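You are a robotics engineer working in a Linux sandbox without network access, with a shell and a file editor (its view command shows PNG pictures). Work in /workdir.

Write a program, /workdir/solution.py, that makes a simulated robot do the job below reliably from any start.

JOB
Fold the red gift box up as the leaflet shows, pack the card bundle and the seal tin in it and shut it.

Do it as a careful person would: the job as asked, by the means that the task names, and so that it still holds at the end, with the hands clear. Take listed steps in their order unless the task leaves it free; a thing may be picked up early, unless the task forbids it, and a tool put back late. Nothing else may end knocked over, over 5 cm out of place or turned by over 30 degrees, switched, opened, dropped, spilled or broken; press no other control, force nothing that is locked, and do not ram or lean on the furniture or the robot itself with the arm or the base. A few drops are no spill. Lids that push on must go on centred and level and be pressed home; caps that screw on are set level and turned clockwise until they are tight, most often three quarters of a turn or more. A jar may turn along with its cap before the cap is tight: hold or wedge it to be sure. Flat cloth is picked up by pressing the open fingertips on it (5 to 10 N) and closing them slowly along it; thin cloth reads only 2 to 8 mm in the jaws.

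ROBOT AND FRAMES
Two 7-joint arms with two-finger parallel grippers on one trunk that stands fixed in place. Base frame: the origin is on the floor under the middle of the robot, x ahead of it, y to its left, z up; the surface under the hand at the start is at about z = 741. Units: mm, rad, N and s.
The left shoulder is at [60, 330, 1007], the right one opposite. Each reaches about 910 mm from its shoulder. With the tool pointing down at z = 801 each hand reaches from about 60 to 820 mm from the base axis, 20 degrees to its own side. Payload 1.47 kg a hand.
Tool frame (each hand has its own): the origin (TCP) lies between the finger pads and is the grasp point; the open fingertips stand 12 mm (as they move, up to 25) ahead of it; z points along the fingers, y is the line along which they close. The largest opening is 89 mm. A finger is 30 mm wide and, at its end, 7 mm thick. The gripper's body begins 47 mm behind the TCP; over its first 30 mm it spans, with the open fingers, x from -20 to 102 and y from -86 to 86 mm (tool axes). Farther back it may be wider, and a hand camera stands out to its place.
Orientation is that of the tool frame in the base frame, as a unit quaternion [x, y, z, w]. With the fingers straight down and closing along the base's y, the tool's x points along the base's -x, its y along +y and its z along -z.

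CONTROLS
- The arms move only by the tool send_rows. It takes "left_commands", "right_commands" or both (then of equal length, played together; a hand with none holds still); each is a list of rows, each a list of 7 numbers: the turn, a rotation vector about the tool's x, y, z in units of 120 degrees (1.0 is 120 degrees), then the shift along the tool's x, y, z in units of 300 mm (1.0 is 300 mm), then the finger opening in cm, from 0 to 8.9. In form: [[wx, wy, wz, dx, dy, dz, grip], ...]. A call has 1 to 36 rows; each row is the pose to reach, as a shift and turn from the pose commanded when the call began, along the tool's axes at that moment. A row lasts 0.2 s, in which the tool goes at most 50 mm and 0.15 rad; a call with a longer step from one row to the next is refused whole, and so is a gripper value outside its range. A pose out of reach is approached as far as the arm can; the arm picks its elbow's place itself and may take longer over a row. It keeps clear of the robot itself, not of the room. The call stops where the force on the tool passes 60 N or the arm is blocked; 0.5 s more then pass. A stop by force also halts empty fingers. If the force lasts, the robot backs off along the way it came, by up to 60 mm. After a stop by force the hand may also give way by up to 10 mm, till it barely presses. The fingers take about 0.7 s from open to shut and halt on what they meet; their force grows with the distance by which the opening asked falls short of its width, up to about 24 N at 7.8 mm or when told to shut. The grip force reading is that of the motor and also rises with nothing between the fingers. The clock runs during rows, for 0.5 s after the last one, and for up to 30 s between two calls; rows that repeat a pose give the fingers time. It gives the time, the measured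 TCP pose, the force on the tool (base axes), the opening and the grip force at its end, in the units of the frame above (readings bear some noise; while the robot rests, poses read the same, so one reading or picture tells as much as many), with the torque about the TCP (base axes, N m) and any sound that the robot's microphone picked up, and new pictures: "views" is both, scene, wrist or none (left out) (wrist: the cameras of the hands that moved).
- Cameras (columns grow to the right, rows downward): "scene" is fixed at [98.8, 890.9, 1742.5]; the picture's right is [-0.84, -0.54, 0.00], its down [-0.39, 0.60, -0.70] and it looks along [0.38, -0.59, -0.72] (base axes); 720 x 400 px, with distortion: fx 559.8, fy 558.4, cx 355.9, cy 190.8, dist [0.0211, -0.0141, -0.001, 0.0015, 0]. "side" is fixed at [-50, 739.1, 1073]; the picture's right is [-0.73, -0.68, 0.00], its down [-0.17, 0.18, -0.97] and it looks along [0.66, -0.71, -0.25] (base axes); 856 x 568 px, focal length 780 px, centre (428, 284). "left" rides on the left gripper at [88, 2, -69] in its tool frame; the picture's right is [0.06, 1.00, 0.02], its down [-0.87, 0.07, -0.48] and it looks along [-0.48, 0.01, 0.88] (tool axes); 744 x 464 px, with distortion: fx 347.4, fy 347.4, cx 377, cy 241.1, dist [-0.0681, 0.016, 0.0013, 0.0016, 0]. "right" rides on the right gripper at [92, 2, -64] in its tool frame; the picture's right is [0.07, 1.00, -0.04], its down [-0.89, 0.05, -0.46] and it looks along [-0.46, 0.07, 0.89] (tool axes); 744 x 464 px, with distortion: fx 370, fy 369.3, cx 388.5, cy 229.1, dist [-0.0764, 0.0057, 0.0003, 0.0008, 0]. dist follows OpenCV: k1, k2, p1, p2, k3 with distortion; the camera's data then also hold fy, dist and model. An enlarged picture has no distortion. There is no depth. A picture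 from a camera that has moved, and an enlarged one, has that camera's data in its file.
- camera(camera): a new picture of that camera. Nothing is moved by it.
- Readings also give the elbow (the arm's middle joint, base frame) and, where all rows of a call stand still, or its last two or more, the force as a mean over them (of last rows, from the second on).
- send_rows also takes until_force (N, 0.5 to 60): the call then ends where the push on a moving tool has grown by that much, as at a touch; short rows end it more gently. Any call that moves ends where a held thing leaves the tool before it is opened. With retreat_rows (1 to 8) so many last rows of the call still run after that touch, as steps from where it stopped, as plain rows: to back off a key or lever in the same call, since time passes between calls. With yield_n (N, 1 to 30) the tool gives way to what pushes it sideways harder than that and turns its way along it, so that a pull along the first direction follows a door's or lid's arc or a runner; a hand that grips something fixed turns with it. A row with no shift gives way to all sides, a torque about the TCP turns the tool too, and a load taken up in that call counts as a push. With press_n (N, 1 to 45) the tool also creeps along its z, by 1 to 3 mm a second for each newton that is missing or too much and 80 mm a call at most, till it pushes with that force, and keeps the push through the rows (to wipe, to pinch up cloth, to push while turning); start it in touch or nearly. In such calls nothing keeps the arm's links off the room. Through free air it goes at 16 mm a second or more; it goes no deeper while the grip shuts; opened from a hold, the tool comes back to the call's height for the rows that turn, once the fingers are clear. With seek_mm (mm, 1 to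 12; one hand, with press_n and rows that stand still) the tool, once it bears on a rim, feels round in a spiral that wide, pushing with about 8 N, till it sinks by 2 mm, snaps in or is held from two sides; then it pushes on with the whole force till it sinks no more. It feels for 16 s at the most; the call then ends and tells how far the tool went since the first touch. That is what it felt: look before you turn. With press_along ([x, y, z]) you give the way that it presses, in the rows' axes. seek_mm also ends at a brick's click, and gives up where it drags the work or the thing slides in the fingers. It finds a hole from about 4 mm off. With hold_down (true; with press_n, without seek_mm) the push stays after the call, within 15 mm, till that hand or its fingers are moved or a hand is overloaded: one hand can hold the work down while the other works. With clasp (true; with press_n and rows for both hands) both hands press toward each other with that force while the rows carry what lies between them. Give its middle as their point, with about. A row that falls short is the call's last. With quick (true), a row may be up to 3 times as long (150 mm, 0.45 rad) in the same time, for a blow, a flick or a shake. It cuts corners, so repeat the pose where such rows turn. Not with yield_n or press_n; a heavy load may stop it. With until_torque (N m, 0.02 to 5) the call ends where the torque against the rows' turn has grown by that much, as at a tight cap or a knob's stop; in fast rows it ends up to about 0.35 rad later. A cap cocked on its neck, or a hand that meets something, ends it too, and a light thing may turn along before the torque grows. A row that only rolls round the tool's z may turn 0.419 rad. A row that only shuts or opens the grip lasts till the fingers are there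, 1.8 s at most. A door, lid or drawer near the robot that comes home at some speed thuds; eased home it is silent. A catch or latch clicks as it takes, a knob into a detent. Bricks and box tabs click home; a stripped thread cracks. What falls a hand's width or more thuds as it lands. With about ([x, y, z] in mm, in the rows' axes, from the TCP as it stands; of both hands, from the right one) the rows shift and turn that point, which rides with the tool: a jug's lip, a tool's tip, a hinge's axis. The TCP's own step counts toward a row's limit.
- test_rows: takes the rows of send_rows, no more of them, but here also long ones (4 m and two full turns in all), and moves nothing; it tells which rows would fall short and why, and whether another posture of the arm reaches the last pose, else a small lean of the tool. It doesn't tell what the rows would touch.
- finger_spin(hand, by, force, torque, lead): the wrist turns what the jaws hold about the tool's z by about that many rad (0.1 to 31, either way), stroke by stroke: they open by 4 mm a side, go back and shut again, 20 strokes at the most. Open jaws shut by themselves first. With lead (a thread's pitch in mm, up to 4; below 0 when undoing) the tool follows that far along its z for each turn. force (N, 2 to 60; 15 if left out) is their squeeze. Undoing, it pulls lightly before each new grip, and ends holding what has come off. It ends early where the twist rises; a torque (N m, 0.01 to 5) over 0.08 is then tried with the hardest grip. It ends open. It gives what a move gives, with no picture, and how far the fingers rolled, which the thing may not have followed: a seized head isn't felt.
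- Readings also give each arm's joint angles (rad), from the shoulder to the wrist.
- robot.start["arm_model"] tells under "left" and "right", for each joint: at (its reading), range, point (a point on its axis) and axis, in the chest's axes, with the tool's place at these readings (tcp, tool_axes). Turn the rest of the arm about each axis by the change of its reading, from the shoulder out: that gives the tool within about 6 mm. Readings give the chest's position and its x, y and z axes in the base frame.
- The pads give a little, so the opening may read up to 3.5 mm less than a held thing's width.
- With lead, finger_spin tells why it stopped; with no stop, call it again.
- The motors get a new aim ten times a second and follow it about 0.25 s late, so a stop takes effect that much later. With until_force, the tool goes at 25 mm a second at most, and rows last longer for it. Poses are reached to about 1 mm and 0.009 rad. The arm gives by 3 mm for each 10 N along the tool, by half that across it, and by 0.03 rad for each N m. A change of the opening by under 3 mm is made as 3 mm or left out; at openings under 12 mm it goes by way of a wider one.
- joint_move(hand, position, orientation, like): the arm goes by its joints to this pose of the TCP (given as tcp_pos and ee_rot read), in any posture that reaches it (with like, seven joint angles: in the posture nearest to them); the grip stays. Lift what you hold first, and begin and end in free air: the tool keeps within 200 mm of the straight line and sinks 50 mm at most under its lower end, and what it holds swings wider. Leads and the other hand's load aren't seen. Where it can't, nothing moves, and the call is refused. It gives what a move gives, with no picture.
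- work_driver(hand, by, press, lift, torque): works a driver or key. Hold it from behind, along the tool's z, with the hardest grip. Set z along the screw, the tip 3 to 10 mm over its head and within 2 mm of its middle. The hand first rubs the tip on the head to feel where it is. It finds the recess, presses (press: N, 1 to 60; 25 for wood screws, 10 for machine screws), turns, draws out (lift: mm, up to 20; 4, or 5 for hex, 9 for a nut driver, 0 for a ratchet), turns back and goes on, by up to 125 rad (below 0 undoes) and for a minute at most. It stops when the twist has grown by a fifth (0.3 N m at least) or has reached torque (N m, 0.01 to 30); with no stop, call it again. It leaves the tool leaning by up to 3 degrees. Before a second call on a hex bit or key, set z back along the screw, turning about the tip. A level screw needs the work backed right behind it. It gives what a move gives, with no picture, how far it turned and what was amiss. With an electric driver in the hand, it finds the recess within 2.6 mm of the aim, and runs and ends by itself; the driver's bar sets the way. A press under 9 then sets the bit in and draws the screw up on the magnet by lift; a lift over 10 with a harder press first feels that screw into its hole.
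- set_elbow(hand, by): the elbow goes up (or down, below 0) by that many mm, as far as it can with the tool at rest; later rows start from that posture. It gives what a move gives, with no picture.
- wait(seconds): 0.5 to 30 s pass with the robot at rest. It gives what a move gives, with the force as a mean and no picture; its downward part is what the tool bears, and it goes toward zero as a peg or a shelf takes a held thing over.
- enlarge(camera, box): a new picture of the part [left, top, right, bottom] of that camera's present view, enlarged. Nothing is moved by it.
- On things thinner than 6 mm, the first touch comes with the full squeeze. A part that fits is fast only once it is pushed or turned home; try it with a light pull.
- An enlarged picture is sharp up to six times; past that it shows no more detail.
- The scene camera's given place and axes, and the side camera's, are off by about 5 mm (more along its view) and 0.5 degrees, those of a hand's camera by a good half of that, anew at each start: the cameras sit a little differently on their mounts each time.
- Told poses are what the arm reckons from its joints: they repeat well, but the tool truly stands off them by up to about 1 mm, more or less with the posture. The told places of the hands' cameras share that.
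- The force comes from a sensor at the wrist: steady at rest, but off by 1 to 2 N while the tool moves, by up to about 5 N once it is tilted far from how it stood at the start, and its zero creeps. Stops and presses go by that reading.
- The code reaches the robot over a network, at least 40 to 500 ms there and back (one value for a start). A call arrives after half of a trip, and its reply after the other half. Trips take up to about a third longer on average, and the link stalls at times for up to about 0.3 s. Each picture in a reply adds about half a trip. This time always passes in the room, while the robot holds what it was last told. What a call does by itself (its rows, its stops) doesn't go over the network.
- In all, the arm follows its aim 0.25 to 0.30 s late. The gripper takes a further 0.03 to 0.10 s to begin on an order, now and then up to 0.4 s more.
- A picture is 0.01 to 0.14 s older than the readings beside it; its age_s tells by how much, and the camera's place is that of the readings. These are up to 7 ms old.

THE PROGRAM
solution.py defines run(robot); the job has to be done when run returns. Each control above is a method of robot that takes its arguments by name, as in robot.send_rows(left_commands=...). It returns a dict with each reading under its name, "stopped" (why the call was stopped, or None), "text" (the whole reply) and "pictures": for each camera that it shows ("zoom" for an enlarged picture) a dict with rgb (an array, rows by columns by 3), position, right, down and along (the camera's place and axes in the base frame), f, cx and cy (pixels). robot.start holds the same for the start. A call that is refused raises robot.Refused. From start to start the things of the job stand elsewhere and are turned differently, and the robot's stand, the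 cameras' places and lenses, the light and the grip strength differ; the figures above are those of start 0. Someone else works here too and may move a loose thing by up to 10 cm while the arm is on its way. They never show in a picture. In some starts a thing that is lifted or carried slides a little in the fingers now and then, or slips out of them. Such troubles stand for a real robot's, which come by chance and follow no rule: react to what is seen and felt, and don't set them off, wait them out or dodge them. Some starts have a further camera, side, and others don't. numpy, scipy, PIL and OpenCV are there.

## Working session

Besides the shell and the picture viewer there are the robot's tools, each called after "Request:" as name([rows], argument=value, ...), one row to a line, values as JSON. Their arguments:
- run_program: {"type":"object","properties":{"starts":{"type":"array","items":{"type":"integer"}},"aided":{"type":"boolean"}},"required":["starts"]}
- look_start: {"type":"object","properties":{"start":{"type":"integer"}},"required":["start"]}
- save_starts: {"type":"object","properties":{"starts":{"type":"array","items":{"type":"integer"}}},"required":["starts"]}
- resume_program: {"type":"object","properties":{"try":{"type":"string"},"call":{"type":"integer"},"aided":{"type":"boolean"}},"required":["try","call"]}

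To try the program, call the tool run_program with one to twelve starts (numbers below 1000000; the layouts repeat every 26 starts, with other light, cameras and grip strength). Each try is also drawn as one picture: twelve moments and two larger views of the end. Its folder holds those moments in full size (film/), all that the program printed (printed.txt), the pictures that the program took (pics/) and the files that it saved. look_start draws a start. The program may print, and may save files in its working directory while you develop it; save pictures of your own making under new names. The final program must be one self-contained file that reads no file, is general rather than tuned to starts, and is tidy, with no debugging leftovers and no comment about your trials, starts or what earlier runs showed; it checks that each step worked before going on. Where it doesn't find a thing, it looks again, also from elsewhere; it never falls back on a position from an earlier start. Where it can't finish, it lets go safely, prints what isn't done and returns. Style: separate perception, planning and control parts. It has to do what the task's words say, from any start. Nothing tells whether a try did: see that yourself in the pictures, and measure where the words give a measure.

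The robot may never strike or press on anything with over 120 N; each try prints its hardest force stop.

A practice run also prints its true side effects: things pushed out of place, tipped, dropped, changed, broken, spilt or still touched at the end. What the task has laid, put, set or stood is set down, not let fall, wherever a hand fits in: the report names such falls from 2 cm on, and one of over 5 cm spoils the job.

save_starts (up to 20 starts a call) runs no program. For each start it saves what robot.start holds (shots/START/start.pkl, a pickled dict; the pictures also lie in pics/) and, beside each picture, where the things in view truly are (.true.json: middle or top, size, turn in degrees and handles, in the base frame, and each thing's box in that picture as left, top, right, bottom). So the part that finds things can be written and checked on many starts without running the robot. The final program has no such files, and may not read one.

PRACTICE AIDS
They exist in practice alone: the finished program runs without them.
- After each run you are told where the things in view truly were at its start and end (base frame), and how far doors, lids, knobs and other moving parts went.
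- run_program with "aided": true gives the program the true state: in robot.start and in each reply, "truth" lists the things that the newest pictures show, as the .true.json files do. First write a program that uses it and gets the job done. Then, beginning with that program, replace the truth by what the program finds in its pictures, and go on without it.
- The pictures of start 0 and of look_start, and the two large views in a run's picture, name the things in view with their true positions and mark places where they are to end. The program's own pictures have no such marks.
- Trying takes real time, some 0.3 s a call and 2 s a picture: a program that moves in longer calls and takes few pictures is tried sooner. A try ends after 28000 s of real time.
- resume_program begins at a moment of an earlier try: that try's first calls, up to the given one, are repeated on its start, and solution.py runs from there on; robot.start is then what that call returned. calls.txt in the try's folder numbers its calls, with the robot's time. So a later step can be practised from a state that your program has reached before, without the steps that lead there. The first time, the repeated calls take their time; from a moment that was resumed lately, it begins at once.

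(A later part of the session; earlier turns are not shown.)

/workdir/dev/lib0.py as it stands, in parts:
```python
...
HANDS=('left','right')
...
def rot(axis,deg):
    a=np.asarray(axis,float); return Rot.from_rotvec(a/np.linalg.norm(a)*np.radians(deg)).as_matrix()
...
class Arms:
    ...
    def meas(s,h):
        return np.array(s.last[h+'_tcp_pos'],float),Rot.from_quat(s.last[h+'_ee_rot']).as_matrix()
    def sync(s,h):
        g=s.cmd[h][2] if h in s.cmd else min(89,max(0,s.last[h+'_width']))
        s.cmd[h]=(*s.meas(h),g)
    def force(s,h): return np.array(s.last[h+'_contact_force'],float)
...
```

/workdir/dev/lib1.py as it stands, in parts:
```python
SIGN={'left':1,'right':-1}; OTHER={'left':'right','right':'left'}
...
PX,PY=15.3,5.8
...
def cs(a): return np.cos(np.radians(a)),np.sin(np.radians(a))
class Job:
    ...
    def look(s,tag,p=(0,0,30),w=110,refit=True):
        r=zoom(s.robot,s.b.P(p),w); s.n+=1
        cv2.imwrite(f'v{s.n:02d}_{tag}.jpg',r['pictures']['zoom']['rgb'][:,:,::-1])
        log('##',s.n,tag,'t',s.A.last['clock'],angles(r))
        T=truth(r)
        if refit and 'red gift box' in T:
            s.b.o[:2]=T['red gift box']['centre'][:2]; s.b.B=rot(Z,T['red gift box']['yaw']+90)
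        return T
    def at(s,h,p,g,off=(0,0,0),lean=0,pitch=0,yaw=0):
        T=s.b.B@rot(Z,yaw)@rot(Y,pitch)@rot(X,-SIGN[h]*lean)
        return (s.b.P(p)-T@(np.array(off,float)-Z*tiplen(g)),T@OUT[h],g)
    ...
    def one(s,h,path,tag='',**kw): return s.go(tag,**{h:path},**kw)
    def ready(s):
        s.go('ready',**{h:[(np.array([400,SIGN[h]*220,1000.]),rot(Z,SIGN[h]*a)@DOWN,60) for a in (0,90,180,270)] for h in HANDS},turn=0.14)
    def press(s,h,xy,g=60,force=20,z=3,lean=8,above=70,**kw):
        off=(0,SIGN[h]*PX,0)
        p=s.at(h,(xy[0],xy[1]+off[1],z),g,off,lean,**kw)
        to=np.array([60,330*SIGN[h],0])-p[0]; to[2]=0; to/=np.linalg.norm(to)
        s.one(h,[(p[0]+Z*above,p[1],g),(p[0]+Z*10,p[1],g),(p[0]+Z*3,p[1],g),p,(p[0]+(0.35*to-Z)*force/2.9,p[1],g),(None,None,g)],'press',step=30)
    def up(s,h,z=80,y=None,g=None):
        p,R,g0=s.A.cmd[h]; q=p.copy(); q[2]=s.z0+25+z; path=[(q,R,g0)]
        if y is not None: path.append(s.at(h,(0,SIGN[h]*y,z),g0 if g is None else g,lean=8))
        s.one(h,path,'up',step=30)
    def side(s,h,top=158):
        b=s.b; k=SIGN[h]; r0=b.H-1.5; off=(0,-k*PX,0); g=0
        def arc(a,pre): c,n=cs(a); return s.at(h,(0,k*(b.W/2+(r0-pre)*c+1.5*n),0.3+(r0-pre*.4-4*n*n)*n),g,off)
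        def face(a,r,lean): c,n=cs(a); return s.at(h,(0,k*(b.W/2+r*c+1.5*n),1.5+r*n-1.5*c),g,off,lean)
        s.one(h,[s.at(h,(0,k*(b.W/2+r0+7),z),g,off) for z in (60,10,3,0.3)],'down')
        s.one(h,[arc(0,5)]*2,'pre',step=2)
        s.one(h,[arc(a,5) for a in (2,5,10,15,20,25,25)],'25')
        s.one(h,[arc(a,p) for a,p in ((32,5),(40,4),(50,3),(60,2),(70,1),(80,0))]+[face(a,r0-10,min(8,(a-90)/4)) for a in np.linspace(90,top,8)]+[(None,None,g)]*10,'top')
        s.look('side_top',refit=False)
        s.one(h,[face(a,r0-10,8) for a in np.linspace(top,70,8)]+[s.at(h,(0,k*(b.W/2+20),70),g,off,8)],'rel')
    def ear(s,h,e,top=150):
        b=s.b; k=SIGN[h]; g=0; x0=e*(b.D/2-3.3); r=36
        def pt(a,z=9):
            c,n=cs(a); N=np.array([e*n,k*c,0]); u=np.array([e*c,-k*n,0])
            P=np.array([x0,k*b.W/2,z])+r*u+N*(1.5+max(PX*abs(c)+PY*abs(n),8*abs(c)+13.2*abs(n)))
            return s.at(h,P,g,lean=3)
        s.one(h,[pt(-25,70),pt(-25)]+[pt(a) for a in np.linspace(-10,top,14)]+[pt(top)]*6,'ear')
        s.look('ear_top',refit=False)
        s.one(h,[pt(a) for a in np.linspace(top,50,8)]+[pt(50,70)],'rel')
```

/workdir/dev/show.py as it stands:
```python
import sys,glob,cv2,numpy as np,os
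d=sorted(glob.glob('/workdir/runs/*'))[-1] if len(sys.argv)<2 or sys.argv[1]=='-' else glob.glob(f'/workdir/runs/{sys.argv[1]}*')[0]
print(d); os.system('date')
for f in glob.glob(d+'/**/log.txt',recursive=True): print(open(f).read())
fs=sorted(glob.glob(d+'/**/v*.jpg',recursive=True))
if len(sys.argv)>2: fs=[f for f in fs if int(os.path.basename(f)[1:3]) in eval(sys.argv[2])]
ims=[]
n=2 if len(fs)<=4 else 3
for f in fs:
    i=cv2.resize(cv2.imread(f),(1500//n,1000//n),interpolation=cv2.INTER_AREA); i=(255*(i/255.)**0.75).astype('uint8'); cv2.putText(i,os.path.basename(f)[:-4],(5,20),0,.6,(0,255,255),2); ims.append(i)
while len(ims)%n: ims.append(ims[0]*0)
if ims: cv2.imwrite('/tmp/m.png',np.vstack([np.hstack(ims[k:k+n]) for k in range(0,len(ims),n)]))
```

View /tmp/m.png

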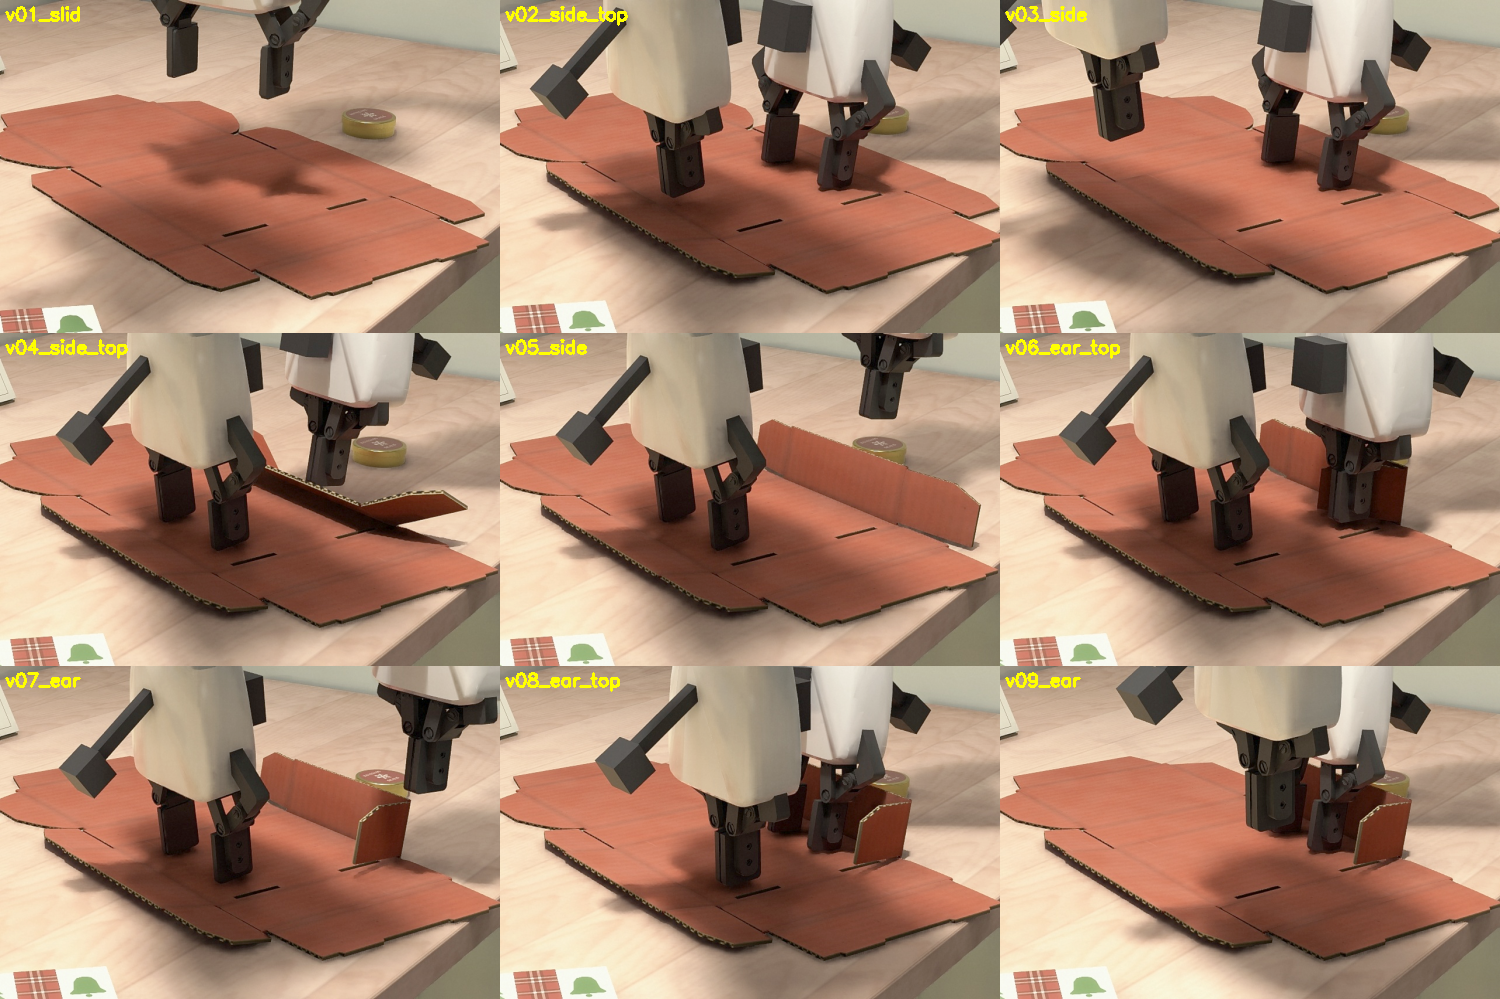

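```bash
cd /workdir/dev; python3 - <<'E'
s=open('lib1.py').read()
a=s.index("    def press("); b=s.index("    def ear(")
s=s[:a]+'''    def press(s,h,xy,g=60,force=20,z=3,lean=8,above=70,**kw):
        off=(0,SIGN[h]*PX,0)
        p=s.at(h,(xy[0],xy[1]+off[1],z),g,off,lean,**kw)
        to=np.array([60,330*SIGN[h],0])-p[0]; to[2]=0; to/=np.linalg.norm(to)
        s.one(h,[(p[0]+Z*above,p[1],g),(p[0]+Z*10,p[1],g),(p[0]+Z*3,p[1],g),p,(p[0]+(0.35*to-Z)*force/1.7,p[1],g),(None,None,g)],'press',step=30)
        s.held=p
    def up(s,h,z=80,y=None,g=None):
        p,R=s.A.meas(h); g0=s.A.cmd[h][2]
        if abs(s.A.force(h)[2])>4: s.one(h,[(p,R,g0),(p+Z*4,R,g0),(p+Z*8,R,g0)],'off')
        q=p.copy(); q[2]=s.z0+25+z; path=[(q,R,g0)]
        if y is not None: path.append(s.at(h,(0,SIGN[h]*y,z),g0 if g is None else g,lean=8))
        s.one(h,path,'up',step=30)
    def lift(s,h,hinge,out,r0,pre,top=85,lean=0,yaw=0):
        hinge=np.array(hinge,float); out=np.array(out,float); g=0
        o=rot(Z,-yaw)@out
        off=-o*(PX if abs(o[1])>.5 else PY)
        if lean: off=off+Y*SIGN[h]*PX
        def arc(a,r,z=0): c,n=cs(a); return s.at(h,hinge+out*(r*c+n)+Z*(1.3+r*n-c+z)+(Y*SIGN[h]*PX if lean else 0),g,off,lean,yaw=yaw)
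        s.one(h,[arc(0,r0+7,z) for z in (60,10,3,0)],'down')
        s.one(h,[arc(0,r0-pre)]*2,'pre',step=2)
        s.one(h,[arc(a,r0-pre) for a in (2,5,10,15,20,25,25)],'25')
        s.one(h,[arc(a,r0-pre*(1-.5*cs(a)[1]**2)) for a in (32,40,48,55,55)],'55')
        s.one(h,[arc(a,r0-pre*(1-.5*cs(a)[1]**2)) for a in np.linspace(62,top,5)]+[(None,None,g)],'top')
        s.one(h,[arc(top-20,r0),arc(top-25,r0+8),arc(top-40,r0+14)],'rel',step=8)
    def over(s,h,hinge,out,r0,top,hold,a0=25,lean=8,pitch=0):
        hinge=np.array(hinge,float); out=np.array(out,float); g=0
        off=-out*(PX if abs(out[1])>.5 else PY)
        def face(a,r): c,n=cs(a); return s.at(h,hinge+out*(r*c+1.5*n)+Z*(1.5+r*n-1.5*c),g,off,lean,pitch)
        s.one(h,[face(a0,r0+14),face(a0-10,r0+8)]+[face(a,r0-10) for a in np.linspace(a0,top,14)]+[(None,None,g)]*2,'over',step=10)
        s.A.last=s.robot.wait(seconds=hold)
        s.look('over',hinge+Z*20,refit=False)
        s.one(h,[face(a,r0-10) for a in np.linspace(top,70,8)]+[face(70,r0+25)],'rel')
    def side(s,h,top=150,hold=15):
        b=s.b; k=SIGN[h]
        s.lift(h,(0,k*b.W/2,0),k*Y,b.H-1.5,8)
        s.over(h,(0,k*b.W/2,0),k*Y,b.H-1.5,top,hold)
    def front(s,h):
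        b=s.b; y=SIGN[h]*48; x0=-b.D/2; H=b.H
        s.lift(h,(x0,y,0),-X,2*H+5.5,4.5,95)
        s.look('front',refit=False)
        g=44; off=(g/2+PY,0,0)
        def P(x,z): return s.at(h,(x,y,z),g,off)
        r=H+37
        path=[P(x0-130,80),P(x0-110,40)]+[P(x0-r*cs(a)[0]-1.5,1.5+r*cs(a)[1]) for a in range(30,91,10)]
        path+=[P(x0-37*cs(a)[0]-1.5*cs(a)[1],H+1.5+37*cs(a)[1]-1.5*cs(a)[0]) for a in range(100,181,10)]
        s.one(h,path+[path[-1]],'roll'); s.look('roll',refit=False)
        def Q(z,g,x=x0-2.5): return s.at(h,(x,y,z),g,(-g/2,0,0))
        s.one(h,[P(x0+37,H-8),Q(H-12,33),Q(14,33),Q(14,33)],'down',step=4); s.look('down',refit=False)
        s.one(h,[Q(14,g) for g in (29,25,21,17,13,13,13)],'13'); s.look('13',refit=False)
        s.one(h,[s.at(h,(x0+3.3,y,14),0)]*6,'pinch'); s.look('pinch',refit=False)
        s.one(h,[s.at(h,(x0+3.3,y,14),30)]*4+[s.at(h,(x0+3.3,y,70),30)],'open')
'''+s[b:]
s=s.replace("        s.look('ear_top',refit=False)\n","").replace("pt(-25,70),pt(-25)","pt(-35,70),pt(-35)")
open('lib1.py','w').write(s)
E
cat > e4.py <<'E'
def run(robot):
    J=Job(robot); b=J.b; A=J.A
    J.ready()
    J.press('right',(20,0),80,16,lean=0)
    p,R,g=A.cmd['right']; o=np.array([450,30,b.o[2]]); T=b.B.T
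    m=A.meas('right')[0]
    J.one('right',(o+T@(m-b.o)+p-m,T@R,g),'slide',step=6,turn=0.03)
    J.up('right'); J.look('slid')
    for h in HANDS:
        o=OTHER[h]
        J.up(h,y=150,g=0)
        J.press(o,(0,-SIGN[h]*48),60,28)
        J.side(h,hold=10 if h=='left' else 30); J.look('side')
    for h in HANDS[::-1]:
        o=OTHER[h]
        if h=='left':
            J.up(h,y=150,g=0); J.press(o,(10,-SIGN[h]*48),60,28)
        J.ear(h,-1,145); J.look('ear')
    J.front('left'); J.look('front')
    for h in HANDS:
        o=OTHER[h]
        if h=='right':
            J.up(h,y=150,g=0); J.press(o,(-10,-SIGN[h]*48),40,12)
        J.ear(h,1,150); J.look('ear')
    J.up('left')
E
cat lib0.py lib1.py e4.py > ../solution.py; sed -i "s|for f in glob.glob(d+'/\*\*/log.txt',recursive=True): print(open(f).read())|for f in glob.glob(d+'/**/log.txt',recursive=True): print(''.join(l for l in open(f) if not l.startswith(('up','off','rel','down','ready')) or 'reach' in l or 'force' in l))|" show.py
```

```text
(no output)
```

Request:
run_program(starts=[0], aided=true)

```text
start 0: the program ran to its end; ended at 191 s after 71 calls; force stops 0; side effects: none; picture: runs/011_start0/film.png
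truly, at the start (base frame, mm): red gift box middle [456.0, 4.0, 743.0], turned -108.0 degrees; card bundle middle [396.0, 317.0, 749.0], turned -128.0 degrees; red gift box inside top [458.0, 4.0, 744.0], turned -108.0 degrees; seal tin middle [467.0, -189.0, 749.0], turned -96.0 degrees; red gift box right side middle [422.0, -102.0, 743.0], turned to 0.0 degrees (shut 90.0, open 0.0); red gift box right back ear middle [511.0, -131.0, 743.0], turned to 0.0 degrees (shut 90.0, open 0.0); red gift box right front ear middle [329.0, -72.0, 743.0], turned to -0.0 degrees (shut 90.0, open 0.0); red gift box right lid wing middle [602.0, -149.0, 743.0], turned to 0.0 degrees (shut 90.0, open 0.0); red gift box left front ear middle [397.0, 141.0, 743.0], turned to -0.0 degrees (shut 90.0, open 0.0); red gift box back wall middle [546.0, -25.0, 743.0], turned to -0.0 degrees (shut 90.0, open 0.0); red gift box left side middle [491.0, 111.0, 743.0], turned to 0.0 degrees (shut 90.0, open 0.0); red gift box front wall middle [367.0, 33.0, 743.0], turned to -0.0 degrees (shut 90.0, open 0.0); red gift box wall top middle [341.0, 42.0, 743.0], turned to -0.0 degrees (shut 90.0, open 0.0); red gift box lid middle [630.0, -52.0, 743.0], turned to 0.0 degrees (shut 90.0, open 0.0); red gift box left back ear middle [580.0, 82.0, 743.0], turned to 0.0 degrees (shut 90.0, open 0.0); red gift box inner wall middle [315.0, 50.0, 743.0], turned to 0.0 degrees (shut 90.0, open 0.0)
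truly, at the end (base frame, mm): red gift box middle [461.0, 21.0, 743.0], turned -106.0 degrees; card bundle middle [396.0, 317.0, 749.0], turned -128.0 degrees; red gift box inside top [463.0, 20.0, 744.0], turned -106.0 degrees; seal tin middle [467.0, -189.0, 749.0], turned -96.0 degrees; red gift box right back ear middle [511.0, -61.0, 770.0], turned to 81.8 degrees (shut 90.0, open 0.0); red gift box left side middle [485.0, 109.0, 766.0], turned to 81.3 degrees (shut 90.0, open 0.0); red gift box left front ear middle [407.0, 100.0, 771.0], turned to 77.8 degrees (shut 90.0, open 0.0); red gift box left back ear middle [546.0, 65.0, 770.0], turned to 81.3 degrees (shut 90.0, open 0.0); red gift box back wall middle [551.0, -4.0, 743.0], turned to -0.0 degrees (shut 90.0, open 0.0); red gift box right side middle [436.0, -67.0, 766.0], turned to 82.2 degrees (shut 90.0, open 0.0); red gift box right lid wing middle [612.0, -126.0, 743.0], turned to 0.0 degrees (shut 90.0, open 0.0); red gift box front wall middle [370.0, 46.0, 743.0], turned to 0.4 degrees (shut 90.0, open 0.0); red gift box lid middle [637.0, -28.0, 743.0], turned to 0.0 degrees (shut 90.0, open 0.0); red gift box right front ear middle [373.0, -18.0, 770.0], turned to 76.8 degrees (shut 90.0, open 0.0); red gift box wall top middle [344.0, 54.0, 743.0], turned to -0.3 degrees (shut 90.0, open 0.0); red gift box inner wall middle [318.0, 61.0, 743.0], turned to -0.4 degrees (shut 90.0, open 0.0)
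truly, parts that move: red gift box right side turns from 90 (shut) to 0 (open) degrees: 0 at the start, 0 to 143.9 on the way, 82.2 at the end; red gift box right back ear turns from 90 (shut) to 0 (open) degrees: 0 at the start, -22.2 to 151.7 on the way, 81.8 at the end; red gift box right front ear turns from 90 (shut) to 0 (open) degrees: -0 at the start, -22.2 to 142.2 on the way, 76.8 at the end; red gift box right lid wing turns from 90 (shut) to 0 (open) degrees: 0 at the start, 0 to 0 on the way, 0 at the end; red gift box left front ear turns from 90 (shut) to 0 (open) degrees: -0 at the start, -19.1 to 144.1 on the way, 77.8 at the end; red gift box back wall turns from 90 (shut) to 0 (open) degrees: -0 at the start, -0 to -0 on the way, -0 at the end; red gift box left side turns from 90 (shut) to 0 (open) degrees: 0 at the start, 0 to 142.8 on the way, 81.3 at the end; red gift box front wall turns from 90 (shut) to 0 (open) degrees: -0 at the start, -0 to 0.4 on the way, 0.4 at the end
STOP stopped in row 3 (right hand): the held thing left the tool; the commanded pose is now the measured one
STOP stopped in row 3 (right hand): the held thing left the tool; the commanded pose is now the measured one
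STOP stopped in row 3 (left hand): the held thing left the tool; the commanded pose is now the measured one
STOP stopped in row 3 (right hand): the held thing left the tool; the commanded pose is now the measured one
```

```bash
python3 /workdir/dev/show.py - "range(7,16)"
```

```text
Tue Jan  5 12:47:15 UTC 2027
/workdir/runs/011_start0
press | l [-120.2  187.5  238.1] F[ 0.4  0.1 -0.2] w60.0 | r [19.6  0.1  2.6] F[-1.  -1.3 13.7] w82.8
slide | l [-120.1  187.6  238.1] F[ 0.3  0.2 -0.2] w60.0 | r [ 6.9 26.8 -0.7] F[ 1.7 -3.9  9.3] w82.8
## 1 slid t 18.9 box [456.0, 20.0, 743.0] -106.0 0 bw=-0 fw=0 iw=-0 lbe=0 lfe=0 llw=0 ls=0 l=0 rbe=0 rfe=0 rs=0 wt=-0
press | l [ -0.3 149.5  80.2] F[ 0.4 -0.3  0.4] w0.0 | r [  0.3 -48.1   4.7] F[-3.2 -2.  26.5] w63.5
pre | l [ -0.1 150.2   0.9] F[-1.4 12.8  3.9] w0.0 | r [  0.3 -48.2   4.6] F[-3.  -2.3 26.4] w63.5
25 | l [  0.1 147.3  16.2] F[ 1.  13.  -0.4] w0.0 | r [  0.4 -48.4   4.6] F[-3.  -2.3 26.8] w63.5
55 | l [  0.2 134.1  37.1] F[-1.9 10.4  6. ] w0.0 | r [  0.4 -48.5   4.6] F[-2.7 -2.8 26.7] w63.5
top | l [ -0.2 108.7  44.8] F[-0.1  3.3  2.7] w0.0 | r [  0.4 -48.6   4.6] F[-2.5 -3.1 26.9] w63.5
over | l [ 0.  74.7 23.6] F[-4.5  6.1  8.3] w0.0 | r [  0.3 -48.5   4.6] F[-2.5 -2.8 26.4] w63.5
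## 2 over t 52.1 box [457.0, 19.0, 743.0] -106.0 0 bw=0 fw=0 iw=-0 lbe=-19 lfe=-19 llw=0 ls=143 l=-0 rbe=0 rfe=0 rs=0 wt=-0
## 3 side t 54.7 box [457.0, 19.0, 743.0] -106.0 0 bw=0 fw=0 iw=-0 lbe=-7 lfe=-7 ls=85 l=-0 rbe=0 rfe=0 rlw=0 rs=0 wt=-0
press | l [ 0.1 48.4  4.9] F[-2.7  0.2 26.8] w63.2 | r [   0.  -149.8   80.6] F[-0.   0.1  0.1] w0.0
pre | l [ 0.4 48.5  4.7] F[-4.2  0.4 28.3] w63.5 | r [  -0.6 -150.     0.2] F[ -2.  -16.    7.3] w0.0
25 | l [ 0.8 49.2  4.7] F[-4.1  1.4 28.5] w64.0 | r [  -0.6 -147.7   13.1] F[  1.3 -13.6  -0.8] w0.0
55 | l [ 0.8 49.5  4.6] F[-4.1  1.5 28.1] w63.5 | r [  -0.2 -134.5   35.4] F[ -1.  -12.7   7.7] w0.0
top | l [ 0.9 49.5  4.6] F[-3.7  1.6 28.6] w64.0 | r [   0.1 -109.3   44. ] F[ 0.4 -3.4  2.7] w0.0
over | l [ 1.  49.5  4.6] F[-3.8  1.7 28.2] w63.5 | r [ -0.2 -72.4  22.9] F[-3.2 -7.1  9.6] w0.0
## 4 over t 108.7 box [459.0, 21.0, 743.0] -106.0 0 bw=0 fw=0 iw=-0 lbe=-7 lfe=-7 ls=85 l=-0 rbe=-22 rfe=-22 rlw=0 rs=144 wt=-0
## 5 side t 112.2 box [459.0, 21.0, 743.0] -106.0 0 bw=0 fw=0 iw=-0 lbe=-7 lfe=-7 llw=0 ls=85 l=-0 rbe=-10 rfe=-10 rs=86 wt=-0
ear | l [ 0.1 47.3  4.5] F[-3.2  1.9 27.5] w63.5 | r [-46.8 -52.8   9.1] F[-0.3  0.5  0.4] w0.0
## 6 ear t 120.7 box [459.0, 20.0, 743.0] -106.0 0 bw=0 fw=0 iw=-0 lbe=-7 lfe=-7 llw=0 ls=85 l=-0 rbe=-10 rfe=77 rs=86 wt=-0
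press | l [ -0.4 150.2  80. ] F[-0.  -0.3 -0.3] w0.0 | r [ 10.4 -47.5   4.2] F[-4.4 -3.1 27.5] w63.5
ear | l [-47.5  53.    9.5] F[ 0.2 -0.9  1.3] w0.0 | r [ 10.5 -47.4   4.2] F[-4.1 -3.1 27.7] w63.2
## 7 ear t 135.5 box [459.0, 21.0, 743.0] -106.0 0 bw=0 fw=0 iw=-0 lbe=-7 lfe=78 ls=85 l=-0 rbe=-10 rfe=77 rlw=0 rs=86 wt=-0
pre | l [-177.4   48.5    0.6] F[-8.5  0.7  4.4] w0.0 | r [ 10.9 -48.2   4.3] F[-3.7 -2.7 26.6] w63.2
25 | l [-164.5   48.1   42. ] F[ 0.2 -0.  -0.3] w0.0 | r [ 11.3 -48.3   4.3] F[-2.2 -2.5 26.1] w63.2
55 | l [-133.6   48.3   82.5] F[0.4 0.  0.1] w0.0 | r [ 11.2 -48.2   4.3] F[-2.6 -2.7 25.9] w63.2
top | l [-67.5  48.6 100.8] F[ 0.4 -0.1 -0.1] w0.0 | r [ 11.2 -48.2   4.3] F[-2.4 -2.2 25.5] w63.2
## 8 front t 148.3 box [461.0, 21.0, 743.0] -106.0 0 bw=0 fw=0 iw=-0 lbe=-7 lfe=78 ls=85 l=-0 rbe=-10 rfe=77 rlw=0 rs=86 wt=-0
roll | l [-60.7  48.2  52. ] F[0.4 0.  0.2] w44.5 | r [ 11.3 -48.1   4.2] F[-2.1 -2.1 25.8] w63.2
## 9 roll t 153.6 box [461.0, 21.0, 743.0] -106.0 0 bw=0 fw=0 iw=-0 lbe=-7 lfe=78 ls=85 l=-0 rbe=-10 rfe=77 rlw=0 rs=86 wt=-0
## 10 down t 156.8 box [461.0, 21.0, 743.0] -106.0 0 bw=0 fw=0 iw=-0 lbe=-7 lfe=82 ls=85 l=-0 rbe=-10 rfe=77 rlw=0 rs=86 wt=-0
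13 | l [-66.   48.5  14.9] F[-0.4 -0.1 -0.3] w13.2 | r [ 11.4 -47.9   4.2] F[-1.7 -1.7 25.5] w63.2
## 11 13 t 159.1 box [461.0, 21.0, 743.0] -106.0 0 bw=0 fw=0 iw=-0 lbe=-7 lfe=83 ls=84 l=-0 rbe=-10 rfe=77 rlw=0 rs=86 wt=-0
pinch | l [-65.5  48.1  15.4] F[2.9 0.4 0. ] w2.8 | r [ 11.  -47.8   4.2] F[-2.3 -2.  25.8] w63.2
## 12 pinch t 161.3 box [460.0, 21.0, 743.0] -106.0 0 bw=0 fw=0 iw=-0 lbe=-7 lfe=90 ls=84 l=-0 rbe=-10 rfe=77 rlw=0 rs=86 wt=-0
open | l [-66.6  48.6  71. ] F[-0.2  0.2 -0.6] w30.0 | r [ 11.  -47.8   4.2] F[-2.5 -1.9 25.6] w63.2
## 13 front t 163.9 box [460.0, 21.0, 743.0] -106.0 0 bw=0 fw=0 iw=-0 lbe=-7 lfe=78 ls=84 l=-0 rbe=-10 rfe=77 rlw=0 rs=86 wt=-0
ear | l [44.  54.6  9.1] F[ 0.1 -0.7  0.3] w0.0 | r [ 10.3 -48.2   4.2] F[-2.3 -1.7 25.3] w63.2
## 14 ear t 173.0 box [460.0, 21.0, 743.0] -106.0 0 bw=0 fw=0 iw=-0 lbe=81 lfe=78 llw=0 ls=81 l=-0 rbe=-10 rfe=77 rs=86 wt=-0
press | l [-9.8 48.3  5.3] F[-1.1 -1.3 12.8] w40.8 | r [  -0.5 -150.6   79.9] F[ 0.2 -0.  -0.3] w0.0
ear | l [-9.9 48.4  5.3] F[-1.2 -1.1 12.7] w40.8 | r [ 43.6 -55.4   9.4] F[-0.1  0.8  0.2] w0.0
## 15 ear t 188.7 box [461.0, 21.0, 743.0] -106.0 0 bw=0 fw=0 iw=-0 lbe=81 lfe=78 ls=81 l=-0 rbe=82 rfe=77 rlw=0 rs=82 wt=-0
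```

View /tmp/m.png

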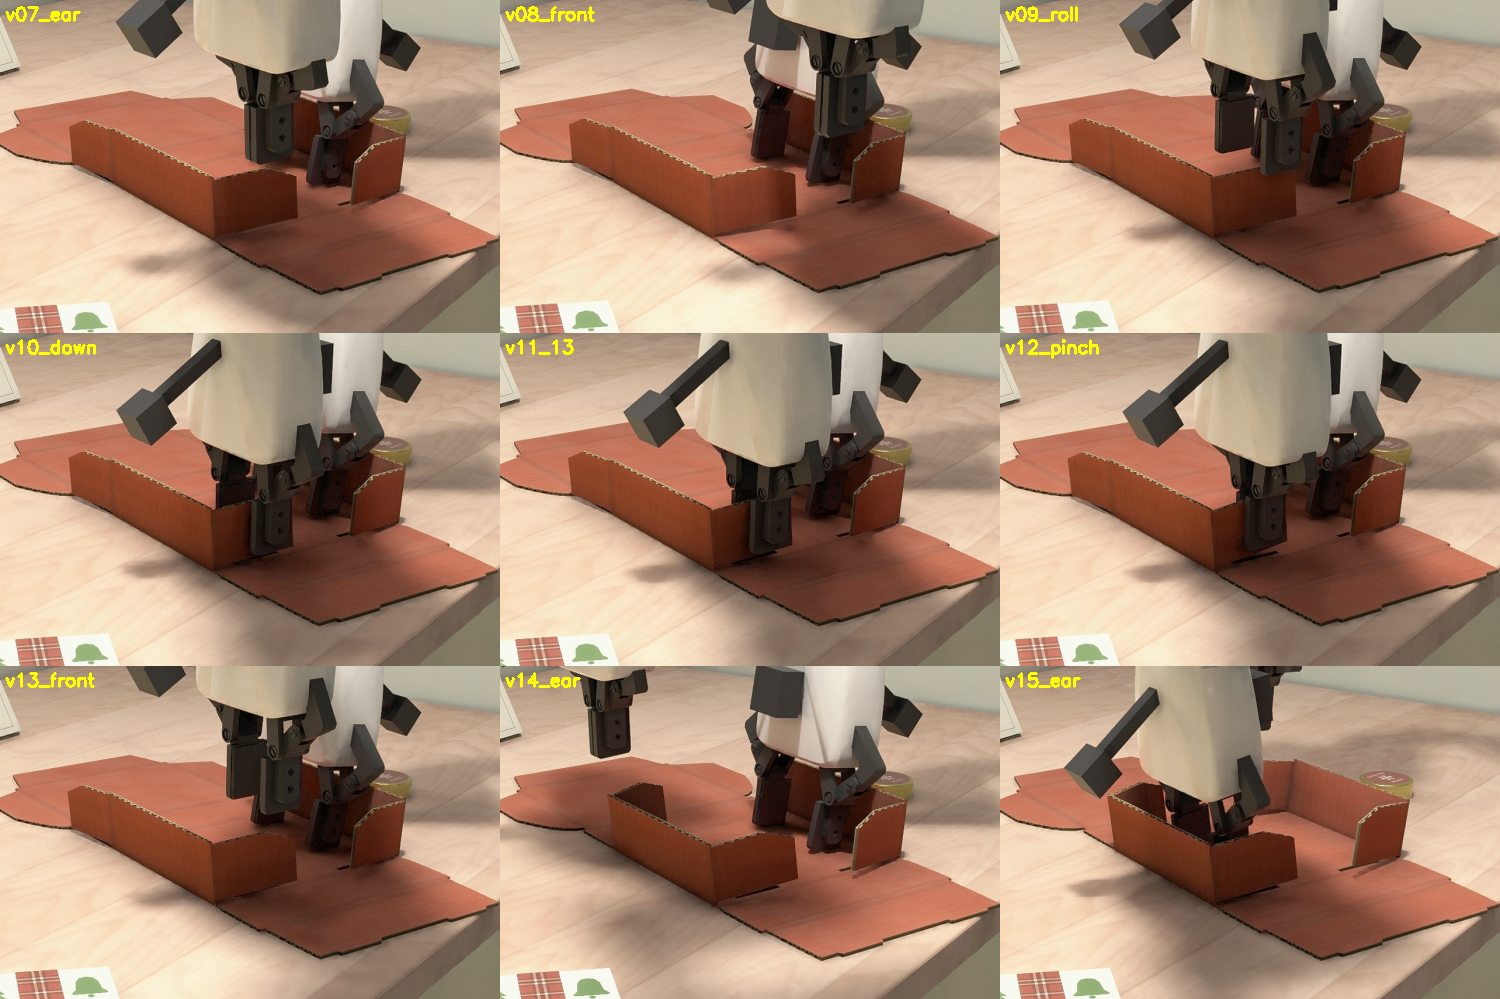

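```bash
cd /workdir/dev; python3 - <<'E'
s=open('lib1.py').read()
s=s.replace('''        o=rot(Z,-yaw)@out
        off=-o*(PX if abs(o[1])>.5 else PY)
        if lean: off=off+Y*SIGN[h]*PX
''','''        off=-out*PX; pitch=0
        if abs(out[0])>.5: g=70; off=out*g/2; pitch=3.5*out[0]
        if lean: off=off+Y*SIGN[h]*PX
''').replace("g,off,lean,yaw=yaw)","g,off,lean,pitch)")
s=s.replace('''path=[(q,R,g0)]
        if y is not None: path.append(s.at(h,(0,SIGN[h]*y,z),g0 if g is None else g,lean=8))
        s.one(h,path,'up',step=30)''','''s.one(h,[(q,R,g0)],'up',step=30)
        if s.A.last['stopped']: s.one(h,[(q,R,g0)],'up',step=30)
        if np.linalg.norm(s.A.meas(h)[0]-s.A.cmd[h][0])>2: s.A.sync(h)
        if y is not None: s.one(h,s.at(h,(0,SIGN[h]*y,z),g0 if g is None else g,lean=8),'up')''')
open('lib1.py','w').write(s)
E
cat > e5.py <<'E'
def run(robot):
    J=Job(robot,(48,741)); b=J.b; A=J.A
    J.front('left'); J.look('front')
    for h in HANDS:
        o=OTHER[h]
        if h=='right':
            J.up(h,y=150,g=0); J.press(o,(-10,-SIGN[h]*48),40,12)
        J.ear(h,1,150); J.look('ear')
    J.up('left')
E
cat lib0.py lib1.py e5.py > ../solution.py; grep -B2 enlarge ../runs/011_start0/calls.txt | grep " 13[0-9]\."
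```

```text
41 132.9 s send_rows
42 135.5 s send_rows
43 135.7 s enlarge
```

Request:
resume_program(try="011_start0", call=42, aided=true)

```text
start 0: the program ran to its end; ended at 186 s after 29 calls; force stops 1, the hardest at 78 N; side effects: none; picture: runs/012_start0/film.png
truly, at the start (base frame, mm): red gift box middle [456.0, 4.0, 743.0], turned -108.0 degrees; card bundle middle [396.0, 317.0, 749.0], turned -128.0 degrees; red gift box inside top [458.0, 4.0, 744.0], turned -108.0 degrees; seal tin middle [467.0, -189.0, 749.0], turned -96.0 degrees; red gift box right side middle [422.0, -102.0, 743.0], turned to 0.0 degrees (shut 90.0, open 0.0); red gift box right back ear middle [511.0, -131.0, 743.0], turned to 0.0 degrees (shut 90.0, open 0.0); red gift box right front ear middle [329.0, -72.0, 743.0], turned to -0.0 degrees (shut 90.0, open 0.0); red gift box right lid wing middle [602.0, -149.0, 743.0], turned to 0.0 degrees (shut 90.0, open 0.0); red gift box left front ear middle [397.0, 141.0, 743.0], turned to -0.0 degrees (shut 90.0, open 0.0); red gift box back wall middle [546.0, -25.0, 743.0], turned to -0.0 degrees (shut 90.0, open 0.0); red gift box left side middle [491.0, 111.0, 743.0], turned to 0.0 degrees (shut 90.0, open 0.0); red gift box front wall middle [367.0, 33.0, 743.0], turned to -0.0 degrees (shut 90.0, open 0.0); red gift box wall top middle [341.0, 42.0, 743.0], turned to -0.0 degrees (shut 90.0, open 0.0); red gift box lid middle [630.0, -52.0, 743.0], turned to 0.0 degrees (shut 90.0, open 0.0); red gift box left back ear middle [580.0, 82.0, 743.0], turned to 0.0 degrees (shut 90.0, open 0.0); red gift box inner wall middle [315.0, 50.0, 743.0], turned to 0.0 degrees (shut 90.0, open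 0.0)
truly, at the end (base frame, mm): red gift box middle [649.0, -41.0, 743.0], turned -121.0 degrees; card bundle middle [396.0, 317.0, 749.0], turned -128.0 degrees; red gift box inside top [651.0, -42.0, 744.0], turned -121.0 degrees; seal tin middle [467.0, -189.0, 749.0], turned -96.0 degrees; red gift box inner wall middle [545.0, 22.0, 797.0], turned to 9.4 degrees (shut 90.0, open 0.0); red gift box wall top middle [554.0, 16.0, 773.0], turned to 21.5 degrees (shut 90.0, open 0.0); red gift box right side middle [603.0, -119.0, 767.0], turned to 83.8 degrees (shut 90.0, open 0.0); red gift box front wall middle [573.0, 5.0, 757.0], turned to 35.3 degrees (shut 90.0, open 0.0); red gift box left front ear middle [618.0, 48.0, 770.0], turned to 78.0 degrees (shut 90.0, open 0.0); red gift box right front ear middle [556.0, -55.0, 770.0], turned to 77.5 degrees (shut 90.0, open 0.0); red gift box right back ear middle [681.0, -170.0, 766.0], turned to -7.1 degrees (shut 90.0, open 0.0); red gift box left side middle [696.0, 36.0, 767.0], turned to 84.2 degrees (shut 90.0, open 0.0); red gift box back wall middle [730.0, -90.0, 743.0], turned to -0.0 degrees (shut 90.0, open 0.0); red gift box left back ear middle [778.0, -9.0, 766.0], turned to -7.3 degrees (shut 90.0, open 0.0); red gift box right lid wing middle [756.0, -223.0, 743.0], turned to 0.2 degrees (shut 90.0, open 0.0); red gift box lid middle [806.0, -135.0, 743.0], turned to 0.0 degrees (shut 90.0, open 0.0)
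truly, parts that move: red gift box right side turns from 90 (shut) to 0 (open) degrees: 0 at the start, 0 to 143.9 on the way, 83.8 at the end; red gift box right back ear turns from 90 (shut) to 0 (open) degrees: 0 at the start, -22.2 to 0 on the way, -7.1 at the end; red gift box right front ear turns from 90 (shut) to 0 (open) degrees: -0 at the start, -22.2 to 142.2 on the way, 77.5 at the end; red gift box right lid wing turns from 90 (shut) to 0 (open) degrees: 0 at the start, 0 to 0.2 on the way, 0.2 at the end; red gift box left front ear turns from 90 (shut) to 0 (open) degrees: -0 at the start, -19.1 to 144.1 on the way, 78 at the end; red gift box back wall turns from 90 (shut) to 0 (open) degrees: -0 at the start, -1.1 to 1.4 on the way, -0 at the end; red gift box left side turns from 90 (shut) to 0 (open) degrees: 0 at the start, 0 to 142.8 on the way, 84.2 at the end; red gift box front wall turns from 90 (shut) to 0 (open) degrees: -0 at the start, -0 to 91.5 on the way, 35.3 at the end
STOP stopped in row 4 (right hand): the held thing left the tool; the commanded pose is now the measured one
STOP stopped in row 3 (left hand): the force on the tool passed its limit at 78 N (the readings are from after the stop); the commanded pose is now the measured one
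STOP stopped in row 3 (left hand): the held thing left the tool; the commanded pose is now the measured one
```

```bash
python3 /workdir/dev/show.py - "range(1,7)"
```

```text
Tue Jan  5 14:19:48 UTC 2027
/workdir/runs/012_start0
pre | l [-135.8   48.2    2.7] F[-6.4 -0.6  3.3] w71.5 | r [ 10.8 -48.4   4.5] F[-3.1 -1.5 26. ] w63.2
25 | l [-126.    48.6   42.1] F[-4.2 -0.1  0.1] w70.8 | r [ 11.1 -48.5   4.5] F[-2.9 -1.  25.6] w63.2
55 | l [-93.6  48.5  83.7] F[-4.4  1.   2.4] w71.2 | r [ 11.1 -48.5   4.5] F[-2.3 -2.1 25.8] w63.2
top | l [-27.5  48.2 105.3] F[-3.2  1.7  6.1] w71.5 | r [ 11.4 -48.4   4.5] F[-1.8 -1.7 26. ] w62.8
## 1 front t 148.3 box [460.0, 20.0, 743.0] -106.0 0 bw=0 fw=39 iw=1 lbe=-7 lfe=78 ls=80 l=-0 rbe=-10 rfe=77 rlw=0 rs=80 wt=1
roll | l [-60.9  48.   50.6] F[-0.7 -0.5 -0.6] w44.8 | r [ 13.  -48.1   4.4] F[-0.5 -1.  24.8] w63.2
## 2 roll t 153.8 box [464.0, 20.0, 743.0] -107.0 0 bw=0 fw=75 iw=4 lbe=-7 lfe=86 ls=78 l=-0 rbe=-10 rfe=86 rlw=0 rs=78 wt=4
## 3 down t 157.0 box [464.0, 20.0, 743.0] -107.0 0 bw=0 fw=89 iw=0 lbe=-7 lfe=89 ls=78 l=-0 rbe=-10 rfe=89 rlw=0 rs=78 wt=0
13 | l [-61.1  47.5  31.3] F[-11.1   5.8  37.2] w18.8 | r [ 13.1 -48.    4.4] F[ 0.7 -0.7 23.6] w63.2
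## 4 13 t 159.8 box [464.0, 20.0, 743.0] -107.0 0 bw=0 fw=92 iw=-9 lbe=-7 lfe=95 ls=78 l=-0 rbe=-10 rfe=96 rlw=0 rs=77 wt=-7
pinch | l [-64.5  47.5  30.7] F[-16.4   6.3  40.2] w16.5 | r [ 13.2 -48.1   4.5] F[ 1.1 -0.5 23.2] w63.5
## 5 pinch t 162.3 box [464.0, 20.0, 743.0] -107.0 0 bw=0 fw=91 iw=-10 lbe=-7 lfe=91 ls=78 l=-0 rbe=-10 rfe=91 rlw=0 rs=77 wt=-8
open | l [-67.1  47.7  68.9] F[-0.8  0.1 -0.7] w29.5 | r [ 13.2 -48.    4.4] F[ 0.3 -1.2 24.4] w63.2
## 6 front t 165.7 box [464.0, 20.0, 743.0] -107.0 0 bw=0 fw=78 iw=3 lbe=-7 lfe=86 ls=77 l=-0 rbe=-10 rfe=86 rlw=0 rs=77 wt=3
ear | l [-6.1 79.1 67.6] F[-3.6  5.8  0.9] w10.5 | r [ 19.9 -49.1   5.8] F[ 4.5 -5.4  0.2] w59.5 stopped in row 4 (right hand): the held thing left the tool; the commanded pose is now the measured one
rel | l [26.  67.6 63.7] F[-6.   1.9  1.6] w15.2 | r [ 30.9 -54.7   6. ] F[ 5.8 -1.3 -0.9] w58.8 stops so far: 1, the hardest at 78 N stopped in row 3 (left hand): the force on the tool passed its limit at 78 N (the readings are from after the stop); the commanded pose is now the measured one
## 7 ear t 168.5 box [526.0, -10.0, 743.0] -132.0 0 bw=0 fw=86 iw=-0 lbe=-7 lfe=88 ls=72 l=0 rbe=-10 rfe=88 rlw=0 rs=69 wt=4
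press | l [ 6.3 48.3 27.8] F[-2.3 -5.3 35.9] w42.8 | r [  -3.2 -149.9   82.3] F[-0.1 -0.2  0.1] w0.0 stops so far: 1, the hardest at 78 N
ear | l [ 2.4 62.9 27.7] F[-5.7  8.4 36.9] w43.2 | r [ 47.2 -60.9   8.2] F[  6.8 -10.    0. ] w0.0 stops so far: 1, the hardest at 78 N
## 8 ear t 182.7 box [645.0, -35.0, 743.0] -119.0 0 bw=-1 fw=14 iw=23 lbe=-7 lfe=79 ls=85 l=-0 rbe=-7 rfe=77 rlw=0 rs=86 wt=46
```

View /tmp/m.png

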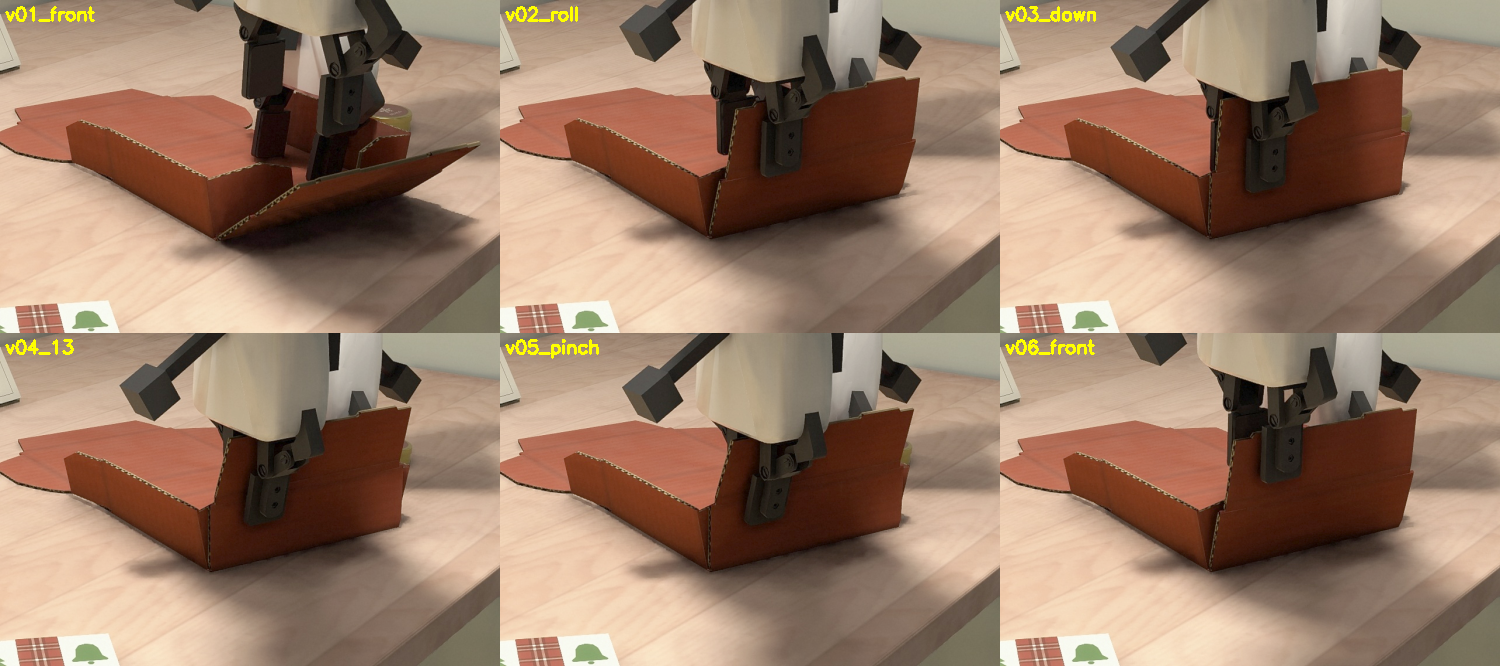

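```bash
cd /workdir/dev; python3 - <<'E'
s=open('lib1.py').read()
s=s.replace('''        r=H+37
        path=[P(x0-130,80),P(x0-110,40)]+[P(x0-r*cs(a)[0]-1.5,1.5+r*cs(a)[1]) for a in range(30,91,10)]
        path+=[P(x0-37*cs(a)[0]-1.5*cs(a)[1],H+1.5+37*cs(a)[1]-1.5*cs(a)[0]) for a in range(100,181,10)]
        s.one(h,path+[path[-1]],'roll'); s.look('roll',refit=False)
''','''        r=2*H+6
        path=[P(x0-125,80),P(x0-118,35)]+[P(x0-r*cs(a)[0]-9.5,r*cs(a)[1]-11) for a in range(25,86,10)]
        s.one(h,path+[path[-1]],'raise'); s.look('raise',refit=False)
        path=[]
        for a in range(95,181,10):
            c,n=cs(a); e=1.5+max(0,7.4*n+8*c)
            path.append(P(x0-38*c-e*n,H+6+38*n-e*c))
        s.one(h,path+[path[-1]],'roll'); T=s.look('roll',refit=False)
        assert T['inner wall']['now']>25
''')
s=s.replace('''        s.one(h,[face(a0,r0+14),face(a0-10,r0+8)]+[face(a,r0-10) for a in np.linspace(a0,top,14)]''','''        def edge(a,e=0): c,n=cs(a); return s.at(h,hinge+out*(r0*c+1.5*n+e)+Z*max(4,1.5+r0*n-10),g,off,lean,pitch)
        s.one(h,[face(a0+15,r0+18),edge(a0-10,8)]+[edge(a) if a<90 else face(a,r0-10) for a in np.linspace(a0,top,14)]''')
open('lib1.py','w').write(s)
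E
cat > e5.py <<'E'
def run(robot):
    J=Job(robot,(48,741)); b=J.b; A=J.A
    J.front('left'); T=J.look('front')
    assert T['front wall']['now']>80
    for h in HANDS:
        o=OTHER[h]
        if h=='right':
            J.up(h,y=150,g=0); J.press(o,(-10,-SIGN[h]*48),40,12)
        J.ear(h,1,157); J.look('ear')
    J.up('left')
E
cat lib0.py lib1.py e5.py > ../solution.py
```

```text
(no output)
```

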